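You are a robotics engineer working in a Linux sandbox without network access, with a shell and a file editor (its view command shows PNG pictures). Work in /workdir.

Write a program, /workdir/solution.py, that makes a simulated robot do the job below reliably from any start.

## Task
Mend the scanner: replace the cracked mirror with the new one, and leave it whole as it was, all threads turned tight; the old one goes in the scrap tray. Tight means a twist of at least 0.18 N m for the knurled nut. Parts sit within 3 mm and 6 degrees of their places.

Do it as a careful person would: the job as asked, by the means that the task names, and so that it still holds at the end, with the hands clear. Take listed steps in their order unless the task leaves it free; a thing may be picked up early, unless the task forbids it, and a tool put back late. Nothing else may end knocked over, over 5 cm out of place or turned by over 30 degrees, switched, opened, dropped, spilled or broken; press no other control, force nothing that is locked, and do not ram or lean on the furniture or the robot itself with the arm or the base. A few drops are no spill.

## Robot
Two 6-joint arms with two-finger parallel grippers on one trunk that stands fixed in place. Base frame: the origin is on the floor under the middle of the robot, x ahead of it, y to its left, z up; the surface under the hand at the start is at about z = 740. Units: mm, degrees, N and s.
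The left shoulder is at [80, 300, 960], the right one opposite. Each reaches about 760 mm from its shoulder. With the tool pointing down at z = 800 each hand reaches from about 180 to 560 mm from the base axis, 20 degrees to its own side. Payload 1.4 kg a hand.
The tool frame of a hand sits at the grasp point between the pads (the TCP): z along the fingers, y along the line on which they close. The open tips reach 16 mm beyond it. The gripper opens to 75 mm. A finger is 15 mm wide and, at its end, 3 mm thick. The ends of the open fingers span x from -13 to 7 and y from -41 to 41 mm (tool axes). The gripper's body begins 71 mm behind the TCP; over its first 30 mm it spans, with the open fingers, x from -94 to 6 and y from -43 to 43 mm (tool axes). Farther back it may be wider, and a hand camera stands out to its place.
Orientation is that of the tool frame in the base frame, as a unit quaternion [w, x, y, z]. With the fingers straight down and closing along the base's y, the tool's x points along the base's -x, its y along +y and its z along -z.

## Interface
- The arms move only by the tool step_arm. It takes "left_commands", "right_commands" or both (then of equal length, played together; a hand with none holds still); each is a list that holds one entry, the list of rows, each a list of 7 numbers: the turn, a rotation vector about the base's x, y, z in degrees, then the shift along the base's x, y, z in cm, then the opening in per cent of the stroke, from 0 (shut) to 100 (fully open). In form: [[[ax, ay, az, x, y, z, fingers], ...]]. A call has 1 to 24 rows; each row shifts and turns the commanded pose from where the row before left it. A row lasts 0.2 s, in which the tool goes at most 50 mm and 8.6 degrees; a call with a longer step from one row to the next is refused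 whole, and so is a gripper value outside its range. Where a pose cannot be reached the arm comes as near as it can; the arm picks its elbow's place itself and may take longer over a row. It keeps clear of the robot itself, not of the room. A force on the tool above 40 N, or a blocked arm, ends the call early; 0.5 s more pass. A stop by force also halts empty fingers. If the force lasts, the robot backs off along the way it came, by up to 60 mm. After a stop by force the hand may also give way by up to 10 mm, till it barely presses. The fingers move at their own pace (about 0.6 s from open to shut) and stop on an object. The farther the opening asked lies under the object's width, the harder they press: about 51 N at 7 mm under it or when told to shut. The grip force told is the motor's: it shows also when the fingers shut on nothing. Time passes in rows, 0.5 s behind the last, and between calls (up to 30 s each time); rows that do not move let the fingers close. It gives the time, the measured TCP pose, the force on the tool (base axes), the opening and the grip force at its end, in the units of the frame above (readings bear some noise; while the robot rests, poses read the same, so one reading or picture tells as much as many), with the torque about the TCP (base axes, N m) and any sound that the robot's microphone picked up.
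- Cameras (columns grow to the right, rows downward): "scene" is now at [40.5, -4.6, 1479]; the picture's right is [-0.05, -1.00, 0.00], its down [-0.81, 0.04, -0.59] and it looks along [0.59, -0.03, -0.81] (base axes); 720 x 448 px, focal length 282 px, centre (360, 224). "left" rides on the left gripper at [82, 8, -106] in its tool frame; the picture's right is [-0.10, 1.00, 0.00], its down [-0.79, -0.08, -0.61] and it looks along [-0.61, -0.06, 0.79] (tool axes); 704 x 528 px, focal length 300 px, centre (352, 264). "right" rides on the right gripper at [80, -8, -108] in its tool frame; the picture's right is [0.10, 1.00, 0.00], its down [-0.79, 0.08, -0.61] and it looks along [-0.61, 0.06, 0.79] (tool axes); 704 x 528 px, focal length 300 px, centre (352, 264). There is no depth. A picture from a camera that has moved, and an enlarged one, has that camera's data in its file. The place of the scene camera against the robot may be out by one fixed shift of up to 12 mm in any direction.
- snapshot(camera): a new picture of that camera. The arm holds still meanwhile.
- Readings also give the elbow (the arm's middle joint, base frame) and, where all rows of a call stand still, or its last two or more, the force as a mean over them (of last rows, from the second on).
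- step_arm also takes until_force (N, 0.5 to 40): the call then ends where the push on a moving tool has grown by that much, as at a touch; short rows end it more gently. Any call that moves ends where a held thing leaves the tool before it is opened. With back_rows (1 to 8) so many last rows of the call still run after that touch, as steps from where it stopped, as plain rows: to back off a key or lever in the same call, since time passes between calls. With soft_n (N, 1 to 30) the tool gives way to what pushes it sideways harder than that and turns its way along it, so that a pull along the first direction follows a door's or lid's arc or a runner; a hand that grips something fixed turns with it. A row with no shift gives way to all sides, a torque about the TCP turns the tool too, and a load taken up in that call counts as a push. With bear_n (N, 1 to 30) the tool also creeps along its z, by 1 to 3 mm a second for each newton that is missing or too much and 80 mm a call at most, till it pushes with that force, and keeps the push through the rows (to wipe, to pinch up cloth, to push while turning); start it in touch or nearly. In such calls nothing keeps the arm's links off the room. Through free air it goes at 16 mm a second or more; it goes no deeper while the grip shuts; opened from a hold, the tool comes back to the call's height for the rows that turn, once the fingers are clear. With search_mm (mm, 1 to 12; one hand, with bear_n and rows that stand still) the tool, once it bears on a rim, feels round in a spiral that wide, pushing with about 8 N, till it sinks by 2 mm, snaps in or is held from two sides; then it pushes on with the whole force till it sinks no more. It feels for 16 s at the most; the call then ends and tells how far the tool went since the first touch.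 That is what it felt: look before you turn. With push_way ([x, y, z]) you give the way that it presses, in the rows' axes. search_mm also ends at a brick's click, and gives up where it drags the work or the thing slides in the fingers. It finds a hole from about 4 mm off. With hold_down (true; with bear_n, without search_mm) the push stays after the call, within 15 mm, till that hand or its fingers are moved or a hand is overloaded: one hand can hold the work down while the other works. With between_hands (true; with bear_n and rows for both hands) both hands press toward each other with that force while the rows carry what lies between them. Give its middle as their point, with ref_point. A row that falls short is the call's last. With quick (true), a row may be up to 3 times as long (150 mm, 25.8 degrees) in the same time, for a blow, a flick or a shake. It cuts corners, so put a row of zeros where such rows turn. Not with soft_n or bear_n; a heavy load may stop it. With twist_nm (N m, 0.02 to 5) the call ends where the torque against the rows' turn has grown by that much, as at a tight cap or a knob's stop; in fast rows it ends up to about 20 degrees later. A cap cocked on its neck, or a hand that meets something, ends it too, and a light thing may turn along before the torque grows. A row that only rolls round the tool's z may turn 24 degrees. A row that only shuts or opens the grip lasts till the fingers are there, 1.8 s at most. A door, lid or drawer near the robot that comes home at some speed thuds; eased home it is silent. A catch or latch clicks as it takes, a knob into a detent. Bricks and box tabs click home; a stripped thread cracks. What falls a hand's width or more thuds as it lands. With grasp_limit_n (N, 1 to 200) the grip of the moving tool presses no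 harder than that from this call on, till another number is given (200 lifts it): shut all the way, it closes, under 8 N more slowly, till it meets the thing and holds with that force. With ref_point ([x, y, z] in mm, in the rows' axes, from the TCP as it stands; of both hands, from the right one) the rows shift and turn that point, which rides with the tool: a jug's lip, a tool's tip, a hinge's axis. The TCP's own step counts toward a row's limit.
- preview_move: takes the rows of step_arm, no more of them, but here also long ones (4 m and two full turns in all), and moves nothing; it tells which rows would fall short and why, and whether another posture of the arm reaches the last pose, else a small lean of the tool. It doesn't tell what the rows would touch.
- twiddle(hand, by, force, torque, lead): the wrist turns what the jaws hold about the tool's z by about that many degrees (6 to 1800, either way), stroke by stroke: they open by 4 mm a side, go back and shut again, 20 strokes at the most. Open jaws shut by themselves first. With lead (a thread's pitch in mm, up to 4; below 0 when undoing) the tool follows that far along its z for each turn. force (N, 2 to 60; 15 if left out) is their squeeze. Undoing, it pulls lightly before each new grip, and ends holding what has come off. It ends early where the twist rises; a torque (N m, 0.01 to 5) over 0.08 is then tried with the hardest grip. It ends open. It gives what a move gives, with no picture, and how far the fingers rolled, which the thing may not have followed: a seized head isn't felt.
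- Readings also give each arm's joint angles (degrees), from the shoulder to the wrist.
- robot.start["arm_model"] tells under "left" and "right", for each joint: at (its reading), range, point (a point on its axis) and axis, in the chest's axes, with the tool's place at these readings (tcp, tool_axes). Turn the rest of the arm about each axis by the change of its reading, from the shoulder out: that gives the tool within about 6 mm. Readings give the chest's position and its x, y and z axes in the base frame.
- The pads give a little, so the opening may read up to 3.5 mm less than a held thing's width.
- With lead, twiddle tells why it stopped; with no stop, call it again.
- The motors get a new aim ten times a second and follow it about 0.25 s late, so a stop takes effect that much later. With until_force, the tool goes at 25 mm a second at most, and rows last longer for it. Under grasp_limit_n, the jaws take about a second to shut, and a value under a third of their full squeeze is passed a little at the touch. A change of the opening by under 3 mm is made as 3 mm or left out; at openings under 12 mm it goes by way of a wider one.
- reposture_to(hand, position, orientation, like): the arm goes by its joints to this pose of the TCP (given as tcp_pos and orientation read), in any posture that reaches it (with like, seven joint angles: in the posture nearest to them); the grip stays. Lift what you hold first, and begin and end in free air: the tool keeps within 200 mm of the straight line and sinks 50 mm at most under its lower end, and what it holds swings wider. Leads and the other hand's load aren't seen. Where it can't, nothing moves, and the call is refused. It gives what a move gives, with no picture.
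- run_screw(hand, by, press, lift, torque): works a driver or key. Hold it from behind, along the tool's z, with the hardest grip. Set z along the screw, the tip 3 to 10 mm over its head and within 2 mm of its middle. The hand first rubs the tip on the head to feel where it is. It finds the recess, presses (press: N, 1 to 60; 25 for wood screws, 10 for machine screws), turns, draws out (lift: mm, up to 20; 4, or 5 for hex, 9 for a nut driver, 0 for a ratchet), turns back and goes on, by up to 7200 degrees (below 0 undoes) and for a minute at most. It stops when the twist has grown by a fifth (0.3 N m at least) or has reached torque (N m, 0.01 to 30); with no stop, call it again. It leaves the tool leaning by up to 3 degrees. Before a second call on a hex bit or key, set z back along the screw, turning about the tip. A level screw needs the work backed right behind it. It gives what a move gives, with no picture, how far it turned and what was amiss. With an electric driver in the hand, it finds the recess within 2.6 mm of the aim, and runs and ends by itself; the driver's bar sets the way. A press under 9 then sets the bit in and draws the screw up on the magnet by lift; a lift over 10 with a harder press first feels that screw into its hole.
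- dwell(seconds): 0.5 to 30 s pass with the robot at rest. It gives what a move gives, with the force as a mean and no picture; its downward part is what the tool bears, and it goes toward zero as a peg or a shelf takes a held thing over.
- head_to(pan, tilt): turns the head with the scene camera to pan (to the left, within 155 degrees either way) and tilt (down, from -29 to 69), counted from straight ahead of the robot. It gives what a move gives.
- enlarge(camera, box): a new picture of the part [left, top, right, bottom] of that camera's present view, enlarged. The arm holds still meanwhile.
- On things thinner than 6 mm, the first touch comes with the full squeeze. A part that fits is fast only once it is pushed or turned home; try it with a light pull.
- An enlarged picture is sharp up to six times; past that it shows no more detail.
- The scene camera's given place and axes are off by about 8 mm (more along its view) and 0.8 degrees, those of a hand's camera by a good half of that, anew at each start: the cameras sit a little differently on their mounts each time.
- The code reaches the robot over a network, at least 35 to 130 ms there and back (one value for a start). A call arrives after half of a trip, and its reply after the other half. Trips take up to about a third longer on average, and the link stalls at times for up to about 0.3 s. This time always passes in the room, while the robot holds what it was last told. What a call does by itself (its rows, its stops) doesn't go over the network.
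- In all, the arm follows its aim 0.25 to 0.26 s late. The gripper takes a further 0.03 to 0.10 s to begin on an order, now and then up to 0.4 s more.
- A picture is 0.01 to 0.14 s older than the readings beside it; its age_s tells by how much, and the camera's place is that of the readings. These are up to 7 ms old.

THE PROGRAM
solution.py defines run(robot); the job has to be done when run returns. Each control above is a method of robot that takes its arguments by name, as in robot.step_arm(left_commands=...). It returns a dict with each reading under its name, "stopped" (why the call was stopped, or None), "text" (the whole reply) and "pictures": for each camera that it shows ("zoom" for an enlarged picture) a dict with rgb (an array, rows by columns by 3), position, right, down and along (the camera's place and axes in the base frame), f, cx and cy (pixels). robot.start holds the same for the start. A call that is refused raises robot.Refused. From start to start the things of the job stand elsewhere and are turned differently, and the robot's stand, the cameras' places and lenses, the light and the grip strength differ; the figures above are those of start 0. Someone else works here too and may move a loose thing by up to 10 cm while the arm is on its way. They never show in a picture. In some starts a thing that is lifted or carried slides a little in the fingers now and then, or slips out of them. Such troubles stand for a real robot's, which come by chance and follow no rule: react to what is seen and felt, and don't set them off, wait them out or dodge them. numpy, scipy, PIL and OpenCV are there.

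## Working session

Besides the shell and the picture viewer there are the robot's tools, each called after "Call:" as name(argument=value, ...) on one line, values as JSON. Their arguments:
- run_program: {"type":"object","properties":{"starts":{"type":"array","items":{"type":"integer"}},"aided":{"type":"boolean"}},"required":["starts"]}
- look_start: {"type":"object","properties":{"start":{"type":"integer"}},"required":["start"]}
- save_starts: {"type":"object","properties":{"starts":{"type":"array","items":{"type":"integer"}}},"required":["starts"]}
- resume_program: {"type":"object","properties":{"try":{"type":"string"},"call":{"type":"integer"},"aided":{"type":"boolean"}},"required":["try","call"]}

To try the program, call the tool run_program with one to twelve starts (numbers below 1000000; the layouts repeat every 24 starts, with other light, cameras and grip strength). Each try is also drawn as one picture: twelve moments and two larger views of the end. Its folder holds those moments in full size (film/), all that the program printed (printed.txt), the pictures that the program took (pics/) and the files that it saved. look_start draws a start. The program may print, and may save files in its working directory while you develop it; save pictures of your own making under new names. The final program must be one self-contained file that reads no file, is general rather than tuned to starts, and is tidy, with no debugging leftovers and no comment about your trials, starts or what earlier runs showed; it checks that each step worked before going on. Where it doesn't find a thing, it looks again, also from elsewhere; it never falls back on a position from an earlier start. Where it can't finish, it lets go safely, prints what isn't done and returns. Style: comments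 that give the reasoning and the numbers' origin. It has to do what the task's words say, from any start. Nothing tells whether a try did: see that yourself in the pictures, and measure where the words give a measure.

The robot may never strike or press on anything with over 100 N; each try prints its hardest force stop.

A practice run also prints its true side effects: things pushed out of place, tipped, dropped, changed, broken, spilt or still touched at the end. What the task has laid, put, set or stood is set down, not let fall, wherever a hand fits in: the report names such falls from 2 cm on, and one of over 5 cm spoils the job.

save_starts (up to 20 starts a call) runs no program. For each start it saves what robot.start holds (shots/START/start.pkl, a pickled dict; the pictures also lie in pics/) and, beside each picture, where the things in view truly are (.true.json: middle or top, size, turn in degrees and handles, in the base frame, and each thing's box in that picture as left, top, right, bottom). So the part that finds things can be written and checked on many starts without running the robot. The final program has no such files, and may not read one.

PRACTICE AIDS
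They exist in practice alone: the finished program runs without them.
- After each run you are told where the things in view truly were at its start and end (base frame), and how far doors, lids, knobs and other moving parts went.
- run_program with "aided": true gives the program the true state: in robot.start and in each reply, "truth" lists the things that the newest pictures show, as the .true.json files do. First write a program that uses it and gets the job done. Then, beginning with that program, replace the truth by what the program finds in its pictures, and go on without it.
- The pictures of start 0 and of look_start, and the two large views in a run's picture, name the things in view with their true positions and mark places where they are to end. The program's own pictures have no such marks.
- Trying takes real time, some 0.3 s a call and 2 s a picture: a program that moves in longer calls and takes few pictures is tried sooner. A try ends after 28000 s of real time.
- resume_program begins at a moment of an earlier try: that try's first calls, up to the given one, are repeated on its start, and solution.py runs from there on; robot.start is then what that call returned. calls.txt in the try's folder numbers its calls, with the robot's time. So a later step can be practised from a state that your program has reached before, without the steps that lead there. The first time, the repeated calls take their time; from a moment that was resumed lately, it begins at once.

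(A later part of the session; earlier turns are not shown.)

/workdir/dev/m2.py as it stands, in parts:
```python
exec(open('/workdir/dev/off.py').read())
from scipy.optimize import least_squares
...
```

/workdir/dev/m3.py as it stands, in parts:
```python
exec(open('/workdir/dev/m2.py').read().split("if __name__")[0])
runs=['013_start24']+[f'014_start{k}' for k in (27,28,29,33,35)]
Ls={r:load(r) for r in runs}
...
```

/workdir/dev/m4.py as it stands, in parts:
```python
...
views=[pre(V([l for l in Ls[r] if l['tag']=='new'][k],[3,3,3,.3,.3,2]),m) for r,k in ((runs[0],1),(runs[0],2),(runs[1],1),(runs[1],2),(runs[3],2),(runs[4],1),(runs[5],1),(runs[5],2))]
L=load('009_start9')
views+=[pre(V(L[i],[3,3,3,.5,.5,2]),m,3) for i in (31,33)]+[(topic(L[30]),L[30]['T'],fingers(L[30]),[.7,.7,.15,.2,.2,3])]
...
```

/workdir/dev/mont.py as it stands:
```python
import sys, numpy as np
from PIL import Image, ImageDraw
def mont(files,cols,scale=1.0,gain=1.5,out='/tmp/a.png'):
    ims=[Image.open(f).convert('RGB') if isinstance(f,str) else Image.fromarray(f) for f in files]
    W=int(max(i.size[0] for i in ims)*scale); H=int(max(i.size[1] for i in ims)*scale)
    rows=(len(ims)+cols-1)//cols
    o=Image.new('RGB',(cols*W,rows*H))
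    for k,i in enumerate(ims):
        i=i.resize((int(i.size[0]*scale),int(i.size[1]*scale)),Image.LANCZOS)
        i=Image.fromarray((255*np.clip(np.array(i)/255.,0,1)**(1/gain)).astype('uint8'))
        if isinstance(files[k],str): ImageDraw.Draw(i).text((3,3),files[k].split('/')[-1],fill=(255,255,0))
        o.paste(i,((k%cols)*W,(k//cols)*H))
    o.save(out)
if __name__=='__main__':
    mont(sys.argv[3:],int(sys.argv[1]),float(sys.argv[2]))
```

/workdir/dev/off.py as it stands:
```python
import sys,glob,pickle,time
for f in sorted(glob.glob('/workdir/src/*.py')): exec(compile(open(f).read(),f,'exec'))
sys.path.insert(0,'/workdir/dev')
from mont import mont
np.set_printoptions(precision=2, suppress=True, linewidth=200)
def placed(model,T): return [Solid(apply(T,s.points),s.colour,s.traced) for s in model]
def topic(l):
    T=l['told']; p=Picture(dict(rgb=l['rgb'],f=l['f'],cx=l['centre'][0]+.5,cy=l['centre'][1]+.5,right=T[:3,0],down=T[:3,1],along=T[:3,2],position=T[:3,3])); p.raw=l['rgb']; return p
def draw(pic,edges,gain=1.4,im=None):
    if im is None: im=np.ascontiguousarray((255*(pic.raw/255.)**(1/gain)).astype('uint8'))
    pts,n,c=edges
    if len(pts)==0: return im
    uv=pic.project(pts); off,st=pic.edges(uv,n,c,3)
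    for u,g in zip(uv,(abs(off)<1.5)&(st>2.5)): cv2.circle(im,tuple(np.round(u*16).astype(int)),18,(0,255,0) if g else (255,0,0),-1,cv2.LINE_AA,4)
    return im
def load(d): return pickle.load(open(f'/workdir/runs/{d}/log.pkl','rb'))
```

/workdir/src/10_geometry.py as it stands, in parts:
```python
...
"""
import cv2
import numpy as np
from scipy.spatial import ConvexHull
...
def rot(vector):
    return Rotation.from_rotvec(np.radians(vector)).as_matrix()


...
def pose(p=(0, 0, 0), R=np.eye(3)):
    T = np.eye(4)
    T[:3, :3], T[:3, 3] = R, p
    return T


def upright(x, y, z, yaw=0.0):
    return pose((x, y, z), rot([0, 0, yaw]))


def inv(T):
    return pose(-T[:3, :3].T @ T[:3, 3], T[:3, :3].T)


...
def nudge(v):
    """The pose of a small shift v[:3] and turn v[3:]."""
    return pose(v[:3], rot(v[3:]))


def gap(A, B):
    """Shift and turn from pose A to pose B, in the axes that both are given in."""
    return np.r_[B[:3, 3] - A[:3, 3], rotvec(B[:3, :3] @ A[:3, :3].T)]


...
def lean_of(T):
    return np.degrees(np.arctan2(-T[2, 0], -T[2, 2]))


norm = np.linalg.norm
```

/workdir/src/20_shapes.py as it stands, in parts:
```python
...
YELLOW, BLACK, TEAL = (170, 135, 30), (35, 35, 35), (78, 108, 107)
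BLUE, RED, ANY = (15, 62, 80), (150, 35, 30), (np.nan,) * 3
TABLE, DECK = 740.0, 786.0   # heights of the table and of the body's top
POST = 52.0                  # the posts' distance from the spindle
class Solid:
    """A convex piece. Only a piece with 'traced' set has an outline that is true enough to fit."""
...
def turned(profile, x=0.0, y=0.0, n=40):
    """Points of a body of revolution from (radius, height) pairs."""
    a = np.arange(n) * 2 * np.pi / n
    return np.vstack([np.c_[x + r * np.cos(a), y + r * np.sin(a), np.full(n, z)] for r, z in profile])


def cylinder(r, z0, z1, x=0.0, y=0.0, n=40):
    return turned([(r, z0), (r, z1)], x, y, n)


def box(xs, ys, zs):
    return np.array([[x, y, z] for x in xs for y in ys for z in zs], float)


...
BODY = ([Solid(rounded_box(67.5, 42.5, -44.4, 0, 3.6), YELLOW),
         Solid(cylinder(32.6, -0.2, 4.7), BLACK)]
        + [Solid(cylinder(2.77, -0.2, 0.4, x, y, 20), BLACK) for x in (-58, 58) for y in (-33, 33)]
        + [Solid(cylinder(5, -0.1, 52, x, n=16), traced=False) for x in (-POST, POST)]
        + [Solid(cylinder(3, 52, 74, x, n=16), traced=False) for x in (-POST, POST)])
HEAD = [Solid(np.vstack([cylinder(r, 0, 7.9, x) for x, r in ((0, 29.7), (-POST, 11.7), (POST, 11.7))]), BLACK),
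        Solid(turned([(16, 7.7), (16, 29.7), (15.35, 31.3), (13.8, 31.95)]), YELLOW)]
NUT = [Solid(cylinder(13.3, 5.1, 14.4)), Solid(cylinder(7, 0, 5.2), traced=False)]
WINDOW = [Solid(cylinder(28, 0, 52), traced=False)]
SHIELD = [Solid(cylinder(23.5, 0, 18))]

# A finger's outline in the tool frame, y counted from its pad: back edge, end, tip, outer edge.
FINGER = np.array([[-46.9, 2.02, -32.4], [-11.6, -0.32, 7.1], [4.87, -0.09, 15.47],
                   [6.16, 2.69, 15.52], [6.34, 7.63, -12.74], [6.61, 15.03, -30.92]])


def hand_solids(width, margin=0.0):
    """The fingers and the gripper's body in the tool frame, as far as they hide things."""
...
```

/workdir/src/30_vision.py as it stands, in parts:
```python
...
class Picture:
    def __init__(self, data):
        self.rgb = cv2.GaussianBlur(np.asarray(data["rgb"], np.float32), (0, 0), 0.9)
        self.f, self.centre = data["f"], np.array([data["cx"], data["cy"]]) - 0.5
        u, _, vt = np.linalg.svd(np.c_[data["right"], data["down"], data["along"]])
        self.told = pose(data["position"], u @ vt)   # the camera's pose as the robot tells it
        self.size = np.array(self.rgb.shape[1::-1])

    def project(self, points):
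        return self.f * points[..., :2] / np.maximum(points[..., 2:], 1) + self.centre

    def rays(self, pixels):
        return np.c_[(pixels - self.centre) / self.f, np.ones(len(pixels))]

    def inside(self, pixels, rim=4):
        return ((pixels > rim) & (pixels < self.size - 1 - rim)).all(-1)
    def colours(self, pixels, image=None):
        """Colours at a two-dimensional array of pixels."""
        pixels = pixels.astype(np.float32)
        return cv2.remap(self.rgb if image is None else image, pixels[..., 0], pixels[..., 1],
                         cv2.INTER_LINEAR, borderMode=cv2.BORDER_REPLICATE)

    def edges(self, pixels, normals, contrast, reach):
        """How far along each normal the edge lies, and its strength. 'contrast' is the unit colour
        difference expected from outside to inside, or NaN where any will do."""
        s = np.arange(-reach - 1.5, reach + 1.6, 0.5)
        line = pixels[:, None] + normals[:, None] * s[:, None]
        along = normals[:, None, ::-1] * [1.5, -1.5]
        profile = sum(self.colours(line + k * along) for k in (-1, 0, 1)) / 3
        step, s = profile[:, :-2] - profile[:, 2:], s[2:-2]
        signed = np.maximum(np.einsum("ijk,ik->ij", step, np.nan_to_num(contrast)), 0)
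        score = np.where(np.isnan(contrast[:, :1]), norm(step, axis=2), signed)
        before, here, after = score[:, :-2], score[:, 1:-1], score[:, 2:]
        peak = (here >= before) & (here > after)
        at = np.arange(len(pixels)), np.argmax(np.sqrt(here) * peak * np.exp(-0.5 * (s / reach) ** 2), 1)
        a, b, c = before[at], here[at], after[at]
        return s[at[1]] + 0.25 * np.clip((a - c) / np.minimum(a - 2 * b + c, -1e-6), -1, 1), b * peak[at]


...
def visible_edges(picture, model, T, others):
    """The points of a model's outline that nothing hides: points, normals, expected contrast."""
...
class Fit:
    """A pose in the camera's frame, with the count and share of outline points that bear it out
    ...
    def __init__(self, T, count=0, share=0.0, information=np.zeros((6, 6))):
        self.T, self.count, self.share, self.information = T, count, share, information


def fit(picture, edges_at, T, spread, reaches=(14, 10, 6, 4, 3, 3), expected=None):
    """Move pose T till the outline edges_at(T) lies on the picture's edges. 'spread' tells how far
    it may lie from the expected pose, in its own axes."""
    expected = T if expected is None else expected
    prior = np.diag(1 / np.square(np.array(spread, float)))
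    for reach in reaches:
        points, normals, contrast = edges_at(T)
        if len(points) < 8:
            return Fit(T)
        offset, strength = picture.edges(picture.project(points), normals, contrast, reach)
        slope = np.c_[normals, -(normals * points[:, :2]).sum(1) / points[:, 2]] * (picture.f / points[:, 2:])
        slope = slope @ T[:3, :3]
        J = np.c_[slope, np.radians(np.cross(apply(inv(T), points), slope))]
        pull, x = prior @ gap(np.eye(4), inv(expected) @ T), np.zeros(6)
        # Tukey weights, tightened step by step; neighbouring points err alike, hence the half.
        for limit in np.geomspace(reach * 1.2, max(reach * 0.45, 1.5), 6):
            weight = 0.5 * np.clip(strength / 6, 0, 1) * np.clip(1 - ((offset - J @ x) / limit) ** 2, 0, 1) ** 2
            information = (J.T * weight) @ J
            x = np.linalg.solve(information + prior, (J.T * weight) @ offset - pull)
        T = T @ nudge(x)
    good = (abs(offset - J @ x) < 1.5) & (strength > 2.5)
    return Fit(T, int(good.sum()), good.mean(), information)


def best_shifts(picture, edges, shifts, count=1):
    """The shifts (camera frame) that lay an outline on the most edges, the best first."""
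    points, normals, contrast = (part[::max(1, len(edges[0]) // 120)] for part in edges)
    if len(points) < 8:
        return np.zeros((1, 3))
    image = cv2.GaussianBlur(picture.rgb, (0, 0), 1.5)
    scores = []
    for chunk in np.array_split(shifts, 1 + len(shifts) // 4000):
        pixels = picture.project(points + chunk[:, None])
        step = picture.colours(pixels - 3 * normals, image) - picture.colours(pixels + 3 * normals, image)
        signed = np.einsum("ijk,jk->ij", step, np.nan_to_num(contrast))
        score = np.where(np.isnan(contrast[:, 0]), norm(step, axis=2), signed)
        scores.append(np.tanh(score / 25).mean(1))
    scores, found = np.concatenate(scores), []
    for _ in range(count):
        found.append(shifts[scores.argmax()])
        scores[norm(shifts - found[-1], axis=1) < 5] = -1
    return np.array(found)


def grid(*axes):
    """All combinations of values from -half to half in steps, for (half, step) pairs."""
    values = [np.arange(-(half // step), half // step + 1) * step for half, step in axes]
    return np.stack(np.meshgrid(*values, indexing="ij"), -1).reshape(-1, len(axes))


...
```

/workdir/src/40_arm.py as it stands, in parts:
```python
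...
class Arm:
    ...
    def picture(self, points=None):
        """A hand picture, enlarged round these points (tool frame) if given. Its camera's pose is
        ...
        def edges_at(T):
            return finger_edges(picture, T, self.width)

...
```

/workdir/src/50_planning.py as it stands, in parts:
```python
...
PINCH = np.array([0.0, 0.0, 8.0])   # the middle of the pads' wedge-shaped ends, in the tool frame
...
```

View /tmp/a.png

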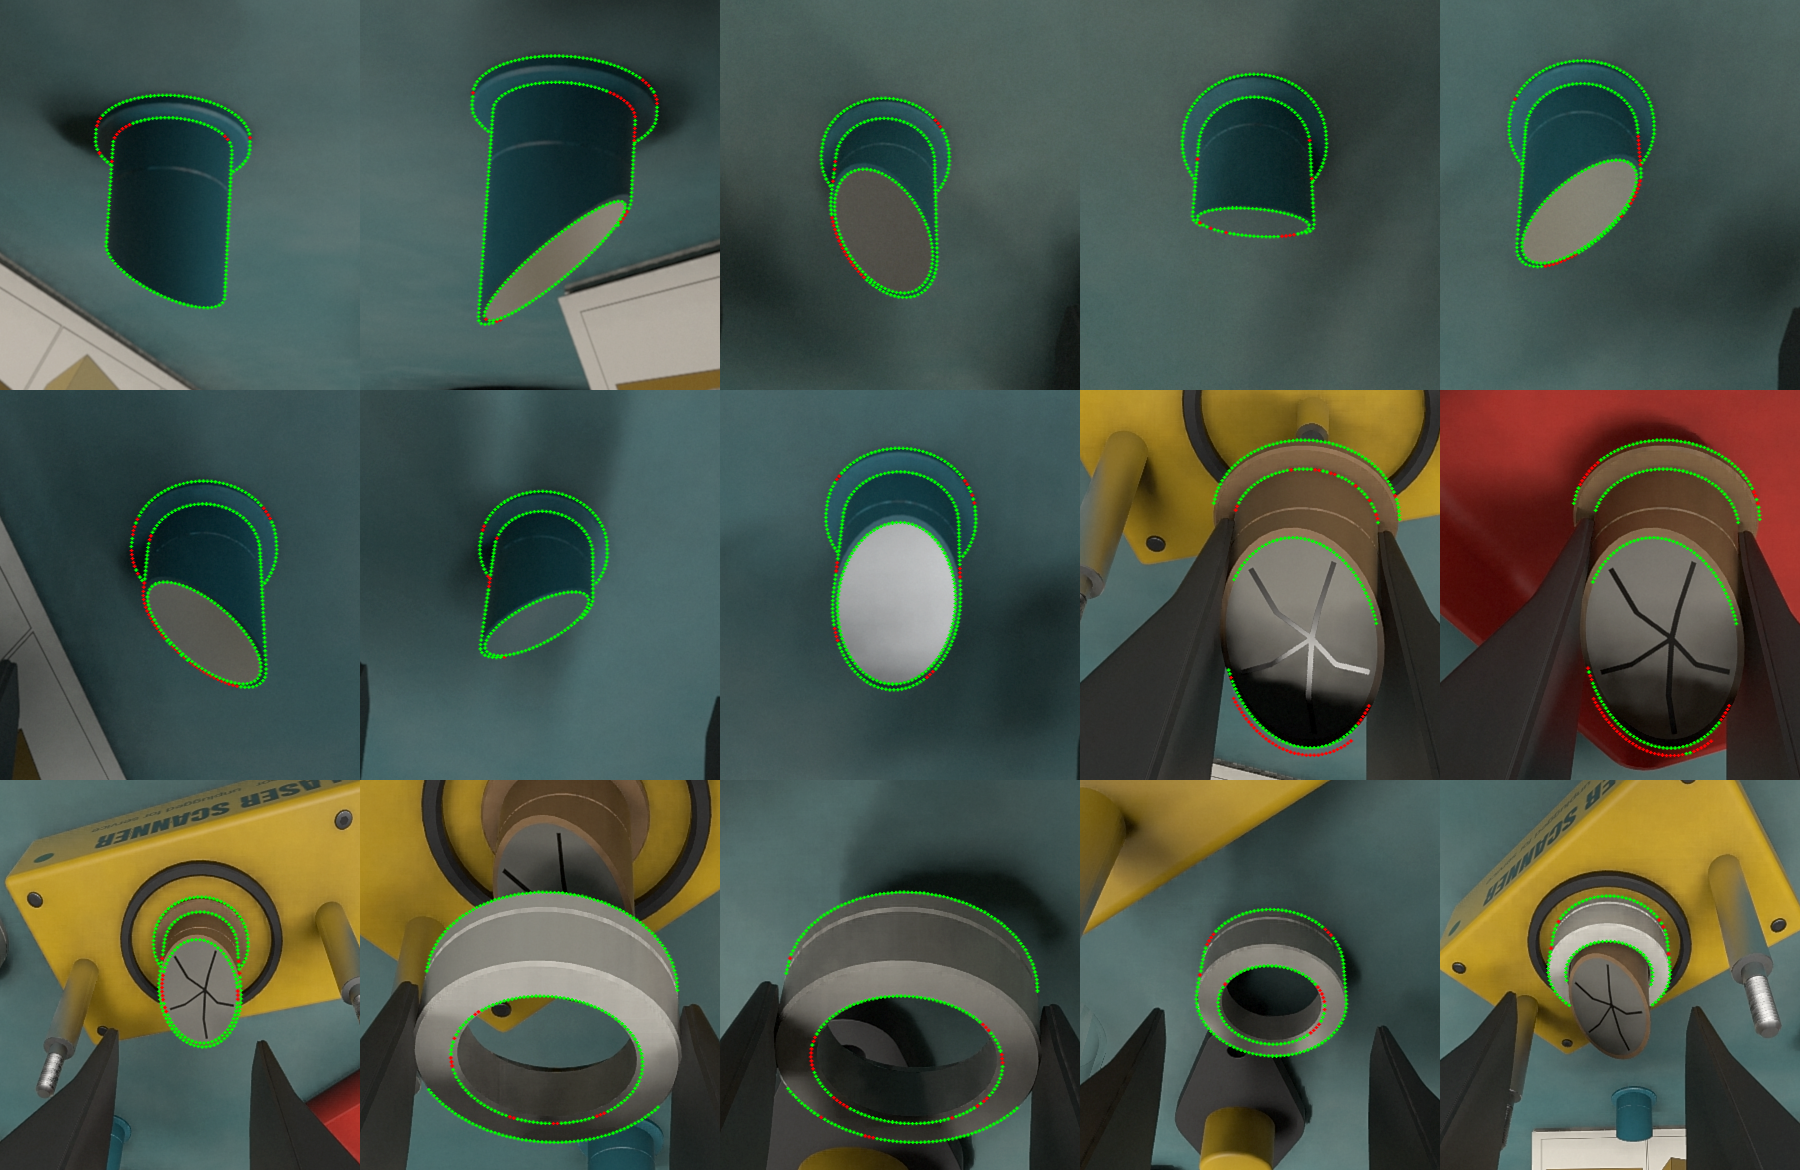

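```bash
cd /workdir && cp src/30_vision.py dev/vision_old.py && python3 - <<'E'
s=open('src/20_shapes.py').read()
a=s.index('def box(xs')
s=s[:a]+'''def disc(r, z, x=0.0, slope=0.0):
    """A film on a face, whose outline is a rim, a hole or the mirror's glass."""
    points = cylinder(r, z, z + 0.02, x)
    return points + points[:, 1:2] * [0, 0, slope]


'''+s[a:]
a=s.index('HEAD = ['); b=s.index("# A finger's outline")
s=s[:a]+'''HEAD = [Solid(np.vstack([cylinder(r, 0, 7.9, x) for x, r in ((0, 29.7), (-POST, 11.7), (POST, 11.7))]), BLACK),
        Solid(turned([(16, 7.7), (16, 29.7), (15.35, 31.3), (13.8, 31.95)]), YELLOW),
        Solid(disc(3.9, 7.95, -POST)), Solid(disc(3.9, 7.95, POST))]
NUT = [Solid(cylinder(13.3, 4.4, 14.4)), Solid(disc(3.95, 14.45)), Solid(cylinder(7, 0, 4.5), traced=False)]
WINDOW = [Solid(cylinder(28, 0, 52)), Solid(disc(25.4, 52.05))]
SHIELD = [Solid(turned([(23.5, 0.2), (23.5, 17.2), (22.9, 17.8)])), Solid(disc(16.7, 17.85))]
MIRROR = [Solid(turned([(19.45, 0), (19.45, 2.6), (18.95, 3.1)])),
          Solid(np.vstack([disc(15, 3), disc(15, 34.3, slope=0.9)])), Solid(disc(13.85, 34.55, slope=0.9))]
TRAY = [Solid(np.vstack([cylinder(8, 0.5, 30, x, y, 24) for x in (-57, 57) for y in (-47, 47)]), RED)]

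'''+s[b:]
s=s.replace('''BLUE, RED, ANY = (15, 62, 80), (150, 35, 30), (np.nan,) * 3''','''RED, ANY = (150, 35, 30), (np.nan,) * 3''')
open('src/20_shapes.py','w').write(s)

s=open('src/30_vision.py').read()
s=s.replace('''        self.size = np.array(self.rgb.shape[1::-1])
''','''        self.size = np.array(self.rgb.shape[1::-1])
        # The direction of the local edges, scaled against the picture's own grain and not by their
        # contrast: the faint window then counts as much as the black head, and clutter cancels out.
        dx, dy = (cv2.Sobel(self.rgb, cv2.CV_32F, *order) for order in ((1, 0), (0, 1)))
        tensor = np.dstack([(dx * dx - dy * dy).sum(2), (2 * dx * dy).sum(2), (dx * dx + dy * dy).sum(2)])
        tensor = cv2.GaussianBlur(tensor, (0, 0), 1.0)
        self.directions = tensor[..., :2] / (tensor[..., 2:] + np.percentile(tensor[..., 2], 30) * 1.5 + 1e-3)
        self.directions = self.directions.astype(np.float32)
''')
s=s.replace('''    def edges(self, pixels''','''    def alignment(self, pixels, normals):
        """1 where an edge runs across the normal, 0 on plain or cluttered ground, -1 where along it."""
        doubled = np.c_[normals[:, 0] ** 2 - normals[:, 1] ** 2, 2 * normals[:, 0] * normals[:, 1]]
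        return np.einsum("ijk,jk->ij", self.colours(pixels, self.directions), doubled.astype(np.float32))

    def edges(self, pixels''')
s=s.replace('''    good = (abs(offset - J @ x) < 1.5) & (strength > 2.5)
''','''    found = picture.project(points) + normals * offset[:, None]
    good = (abs(offset - J @ x) < 1.5) & (strength > 0) & (picture.alignment(found[None], normals)[0] > 0.4)
''')
a=s.index('def best_shifts'); b=s.index('def grid(')
s=s[:a]+'''def search(picture, edges_at, expected, spread, reach, turns=(0,), lifts=(0,), axis=2, tries=4):
    """Find a thing that may have slid by 'reach' across one axis of its frame, and turned about or
    moved along that axis by any of 'turns' and 'lifts'. The likeliest places are fitted."""
    along, plane = np.eye(3)[axis], np.delete(np.eye(3), axis, 0)
    step, half = 3 * expected[2, 3] / picture.f, min(reach, 25)   # three pixels; one outline serves 50 mm
    shifts = grid((half, step), (half, step)) @ plane @ expected[:3, :3].T
    candidates = []
    for tile, turn, lift in product(grid((reach + 24, 50), (reach + 24, 50)) @ plane, turns, lifts):
        T = expected @ pose(tile + lift * along, rot(turn * along))
        points, normals, _ = edges_at(T)
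        if len(points) >= 16:
            some = slice(None, None, 1 + len(points) // 100)
            scores = picture.alignment(picture.project(points[some] + shifts[:, None]), normals[some]).mean(1)
            for _ in range(2):
                best = shifts[scores.argmax()]
                candidates.append((scores.max() * len(points) / (len(points) + 15), pose(best) @ T))
                scores[norm(shifts - best, axis=1) < 2.5 * step] = -1
    candidates.sort(key=lambda candidate: -candidate[0])
    fits = [fit(picture, edges_at, T, spread) for _, T in candidates[:tries]]
    return max(fits, key=lambda found: found.merit, default=Fit(expected))


'''+s[b:]
s=s.replace('''        self.T, self.count, self.share, self.information = T, count, share, information
''','''        self.T, self.count, self.share, self.information = T, count, share, information
        self.merit = share * count / (count + 10)   # a few points may agree by chance
''')
s=s.replace('reaches=(14, 10, 6, 4, 3, 3), expected=None):','reaches=(7, 5, 4, 3, 3)):').replace('''    expected = T if expected is None else expected
''','''    expected = T
''').replace('''    it may lie from the expected pose, in its own axes."""''','''    it may lie from where it begins, in its own axes."""''')
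open('src/30_vision.py','w').write(s)
s=open('src/10_geometry.py').read()
s=s.replace('import cv2\n','from itertools import product\n\nimport cv2\n')
open('src/10_geometry.py','w').write(s)
E
cat > dev/t1.py <<'E'
exec(open('/workdir/dev/off.py').read())
def camT(l,key='P'): return inv(l['tool']@l['mount'])@l[key]
def fingers(l,m=1.5): return [(s,inv(l['mount'])) for s in hand_solids(l['width'],m)]
rng=np.random.default_rng(0)
L=load('009_start9'); M=dict(nut=NUT,head=HEAD,window=WINDOW,shield=SHIELD,old=MIRROR,new=MIRROR); PIN=dict(nut=11,head=19,window=36,shield=15.5,old=15.5)
ims=[]
for i,l in enumerate(L):
    k=l['tag'].split('_')
    if k[0] in('held','held2'):
        pic=topic(l); F=inv(l['mount'])@pose(PINCH)@pose((0,0,0),np.diag([-1.,1,-1])@rot([0,lean_of(l['tool']),0])); K=inv(F)@camT(l)
        ed=lambda T:visible_edges(pic,M[k[1]],T@K,fingers(l,1))
        sp=[2,.7,2,.7,1,3]; t0=time.time(); f=search(pic,ed,F,sp,3 if k[1]!='shield' else 9,axis=1); t1=time.time()-t0; out=[]
        for _ in range(3):
            E=F@nudge(rng.uniform(-1,1,6)*[7,.5,7,.5,12,1]); t0=time.time(); g=search(pic,ed,E,[2,.7,2,.7,2,3],12,range(-15,16,3),axis=1); d=gap(np.eye(4),inv(f.T@K)@g.T@K); out.append('%.2f %.1f/%.1f'%(g.share,norm(d[:3]),norm(d[3:5])))
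        print(i,l['tag'],f.count,'%.2f'%f.share,gap(np.eye(4),inv(F)@f.T),'%.2fs %.2fs'%(t1,time.time()-t0),out); ims.append(draw(pic,ed(f.T),1.2))
for r in ['009_start9','013_start24']+[f'014_start{k}' for k in (27,28,29,33,35)]:
  for i,l in enumerate(load(r)):
    k=l['tag'].split('_')
    if k[0] in('put','new'):
        pic=topic(l); T=camT(l); oth=fingers(l)+[(s,camT(l,'body')) for s in BODY]+([(s,camT(l,'body')@pose((0,0,52))) for s in HEAD] if k[0]=='new' else [])
        ed=lambda T:visible_edges(pic,M[k[-1]],T,oth); sp=[3,3,2,.3,.3,5]
        f=search(pic,ed,T,sp,10); E=T@upright(*rng.uniform(-70,70,2),0,rng.uniform(-180,180)); t0=time.time()
        turns=dict(head=range(0,180,10),old=range(0,360,30),new=range(0,360,30)).get(k[-1],(0,))
        g=search(pic,ed,E,sp[:5]+[15],110,turns,tries=6); d=gap(np.eye(4),inv(f.T)@g.T)
        print(r,i,l['tag'],f.count,'%.2f'%f.share,gap(np.eye(4),inv(T)@f.T)[[0,1,2,5]],'| wide %.2f %.1f/%.1f %.1fs'%(g.share,norm(d[:3]),d[5],time.time()-t0))
mont([x[80:500,130:570] for x in ims],4,0.9,1)
E
time python3 dev/t1.py
```

```text
6 held_nut 76 0.76 [ 0.11  0.39 -0.21  0.08  0.54 -0.08] 0.05s 0.26s ['0.78 0.2/0.2', '0.74 0.8/0.7', '0.76 0.9/0.7']
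8 held2_nut 63 0.74 [ 0.9  -0.4  -1.08 -0.01  0.72  0.25] 0.03s 0.20s ['0.75 0.3/0.2', '0.73 1.2/1.1', '0.72 0.4/0.3']
11 held_nut 75 0.78 [ 1.1   0.79 -0.47 -0.03  0.33  0.11] 0.03s 0.25s ['0.78 0.1/0.0', '0.77 0.0/0.2', '0.80 0.6/0.4']
13 held2_nut 58 0.72 [ 1.26 -0.1  -0.68 -0.02  0.35 -0.17] 0.04s 0.23s ['0.70 0.6/0.6', '0.72 0.4/0.3', '0.76 0.7/0.6']
16 held_head 154 0.88 [ 0.87 -0.15  0.19 -0.17  0.43  0.12] 0.04s 0.13s ['0.88 0.0/0.1', '0.88 0.2/0.3', '0.88 0.1/0.1']
18 held2_head 150 0.85 [ 0.58 -0.06  0.32 -0.22  0.54  0.31] 0.04s 0.13s ['0.85 0.1/0.2', '0.85 0.1/0.2', '0.85 0.0/0.2']
21 held_window 173 0.73 [-0.06 -0.23 -0.68  0.11 -0.12 -0.13] 0.04s 0.15s ['0.73 0.0/0.0', '0.74 0.0/0.0', '0.74 0.0/0.0']
23 held2_window 176 0.74 [ 0.16 -0.11 -0.92 -0.11 -0.18 -0.49] 0.04s 0.14s ['0.74 1.0/0.4', '0.74 0.0/0.0', '0.76 0.0/0.0']
26 held_shield 173 0.92 [ 4.35 -0.27 -1.08  0.74 -0.86 -0.83] 0.04s 0.18s ['0.93 0.1/0.1', '0.93 0.0/0.1', '0.92 0.0/0.0']
28 held2_shield 165 0.88 [ 4.69  0.   -1.5   0.66 -0.98 -0.34] 0.04s 0.17s ['0.88 0.0/0.1', '0.89 0.0/0.1', '0.89 0.0/0.1']
31 held_old 154 0.89 [-0.02 -0.04 -0.12 -0.02 -0.07 -0.68] 0.04s 0.16s ['0.78 6.6/8.4', '0.80 4.5/7.8', '0.82 2.6/6.8']
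33 held2_old 164 0.95 [-0.17 -0.13  0.    0.11 -0.15 -1.04] 0.04s 0.16s ['0.95 0.0/0.0', '0.95 0.0/0.0', '0.95 0.0/0.0']
009_start9 9 put_nut 55 0.79 [-0.24  1.49 -1.21  1.35] | wide 0.77 0.3/146.2 0.3s
009_start9 14 put_nut 54 0.78 [-1.11  0.65 -1.77  0.2 ] | wide 0.78 0.3/-129.8 0.3s
009_start9 19 put_head 174 0.98 [-0.81  1.24 -0.57  0.38] | wide 0.98 0.0/-180.0 4.4s
009_start9 24 put_window 153 0.76 [-0.17  0.57 -3.25  2.63] | wide 0.76 0.0/-125.0 0.3s
009_start9 29 put_shield 114 0.90 [5.62 4.31 0.61 1.25] | wide 0.87 0.0/75.9 0.2s
009_start9 34 put_old 190 0.98 [ 0.86 -2.51  2.48 -1.75] | wide 0.98 0.0/-0.2 2.4s
013_start24 7 new 48 0.84 [-0.72 -1.53  1.41  1.97] | wide 0.80 1.3/0.6 1.1s
013_start24 8 new 121 0.91 [ 1.03 -3.06  1.7   0.95] | wide 0.90 0.1/0.0 3.7s
013_start24 9 new 178 0.89 [-0.6  -0.89  1.68  1.07] | wide 0.89 0.0/0.0 3.7s
014_start27 7 new 48 0.91 [ 4.28 -0.88 -0.31 -0.55] | wide 0.91 0.2/0.3 1.0s
014_start27 8 new 163 0.91 [ 3.14 -1.73  0.67  0.52] | wide 0.91 0.0/-0.0 2.1s
014_start27 9 new 138 0.95 [ 4.03 -1.23  1.11  0.9 ] | wide 0.94 0.0/0.1 3.0s
014_start28 7 new 16 0.31 [-12.29   3.01   0.23  -1.73] | wide 0.79 27.4/22.0 1.1s
014_start28 8 new 129 0.96 [-5.91 -1.   -0.08  1.19] | wide 0.96 0.0/0.1 3.9s
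014_start28 9 new 173 0.92 [-3.88 -1.34  0.68  0.97] | wide 0.92 0.0/-0.0 2.3s
014_start29 7 new 45 0.92 [ 0.43  2.08 -0.51 -0.4 ] | wide 0.94 0.2/2.8 1.0s
014_start29 8 new 124 0.91 [-0.57  1.85 -1.96  0.1 ] | wide 0.91 0.0/-0.0 2.7s
014_start29 9 new 167 0.89 [-0.02  1.52 -1.95  1.62] | wide 0.88 0.0/0.0 2.6s
014_start33 7 new 46 0.94 [ 1.85 -2.34  0.69 -0.27] | wide 0.94 0.0/-0.6 1.1s
014_start33 8 new 158 0.85 [ 2.39 -2.33  3.12  0.56] | wide 0.85 0.0/-0.0 2.6s
014_start33 9 new 111 0.82 [ 2.8  -1.64  3.06  0.87] | wide 0.82 2.2/0.3 3.2s
014_start35 7 new 55 0.89 [-2.03 -1.01 -0.11  3.91] | wide 0.92 0.5/1.8 1.3s
014_start35 8 new 137 0.96 [-2.13 -1.67 -0.58  0.59] | wide 0.96 0.0/0.1 3.3s
014_start35 9 new 213 0.97 [-1.74 -0.97  0.28  0.12] | wide 0.96 0.0/0.0 3.5s
real	1m2.255s
user	1m4.906s
sys	0m1.137s
```

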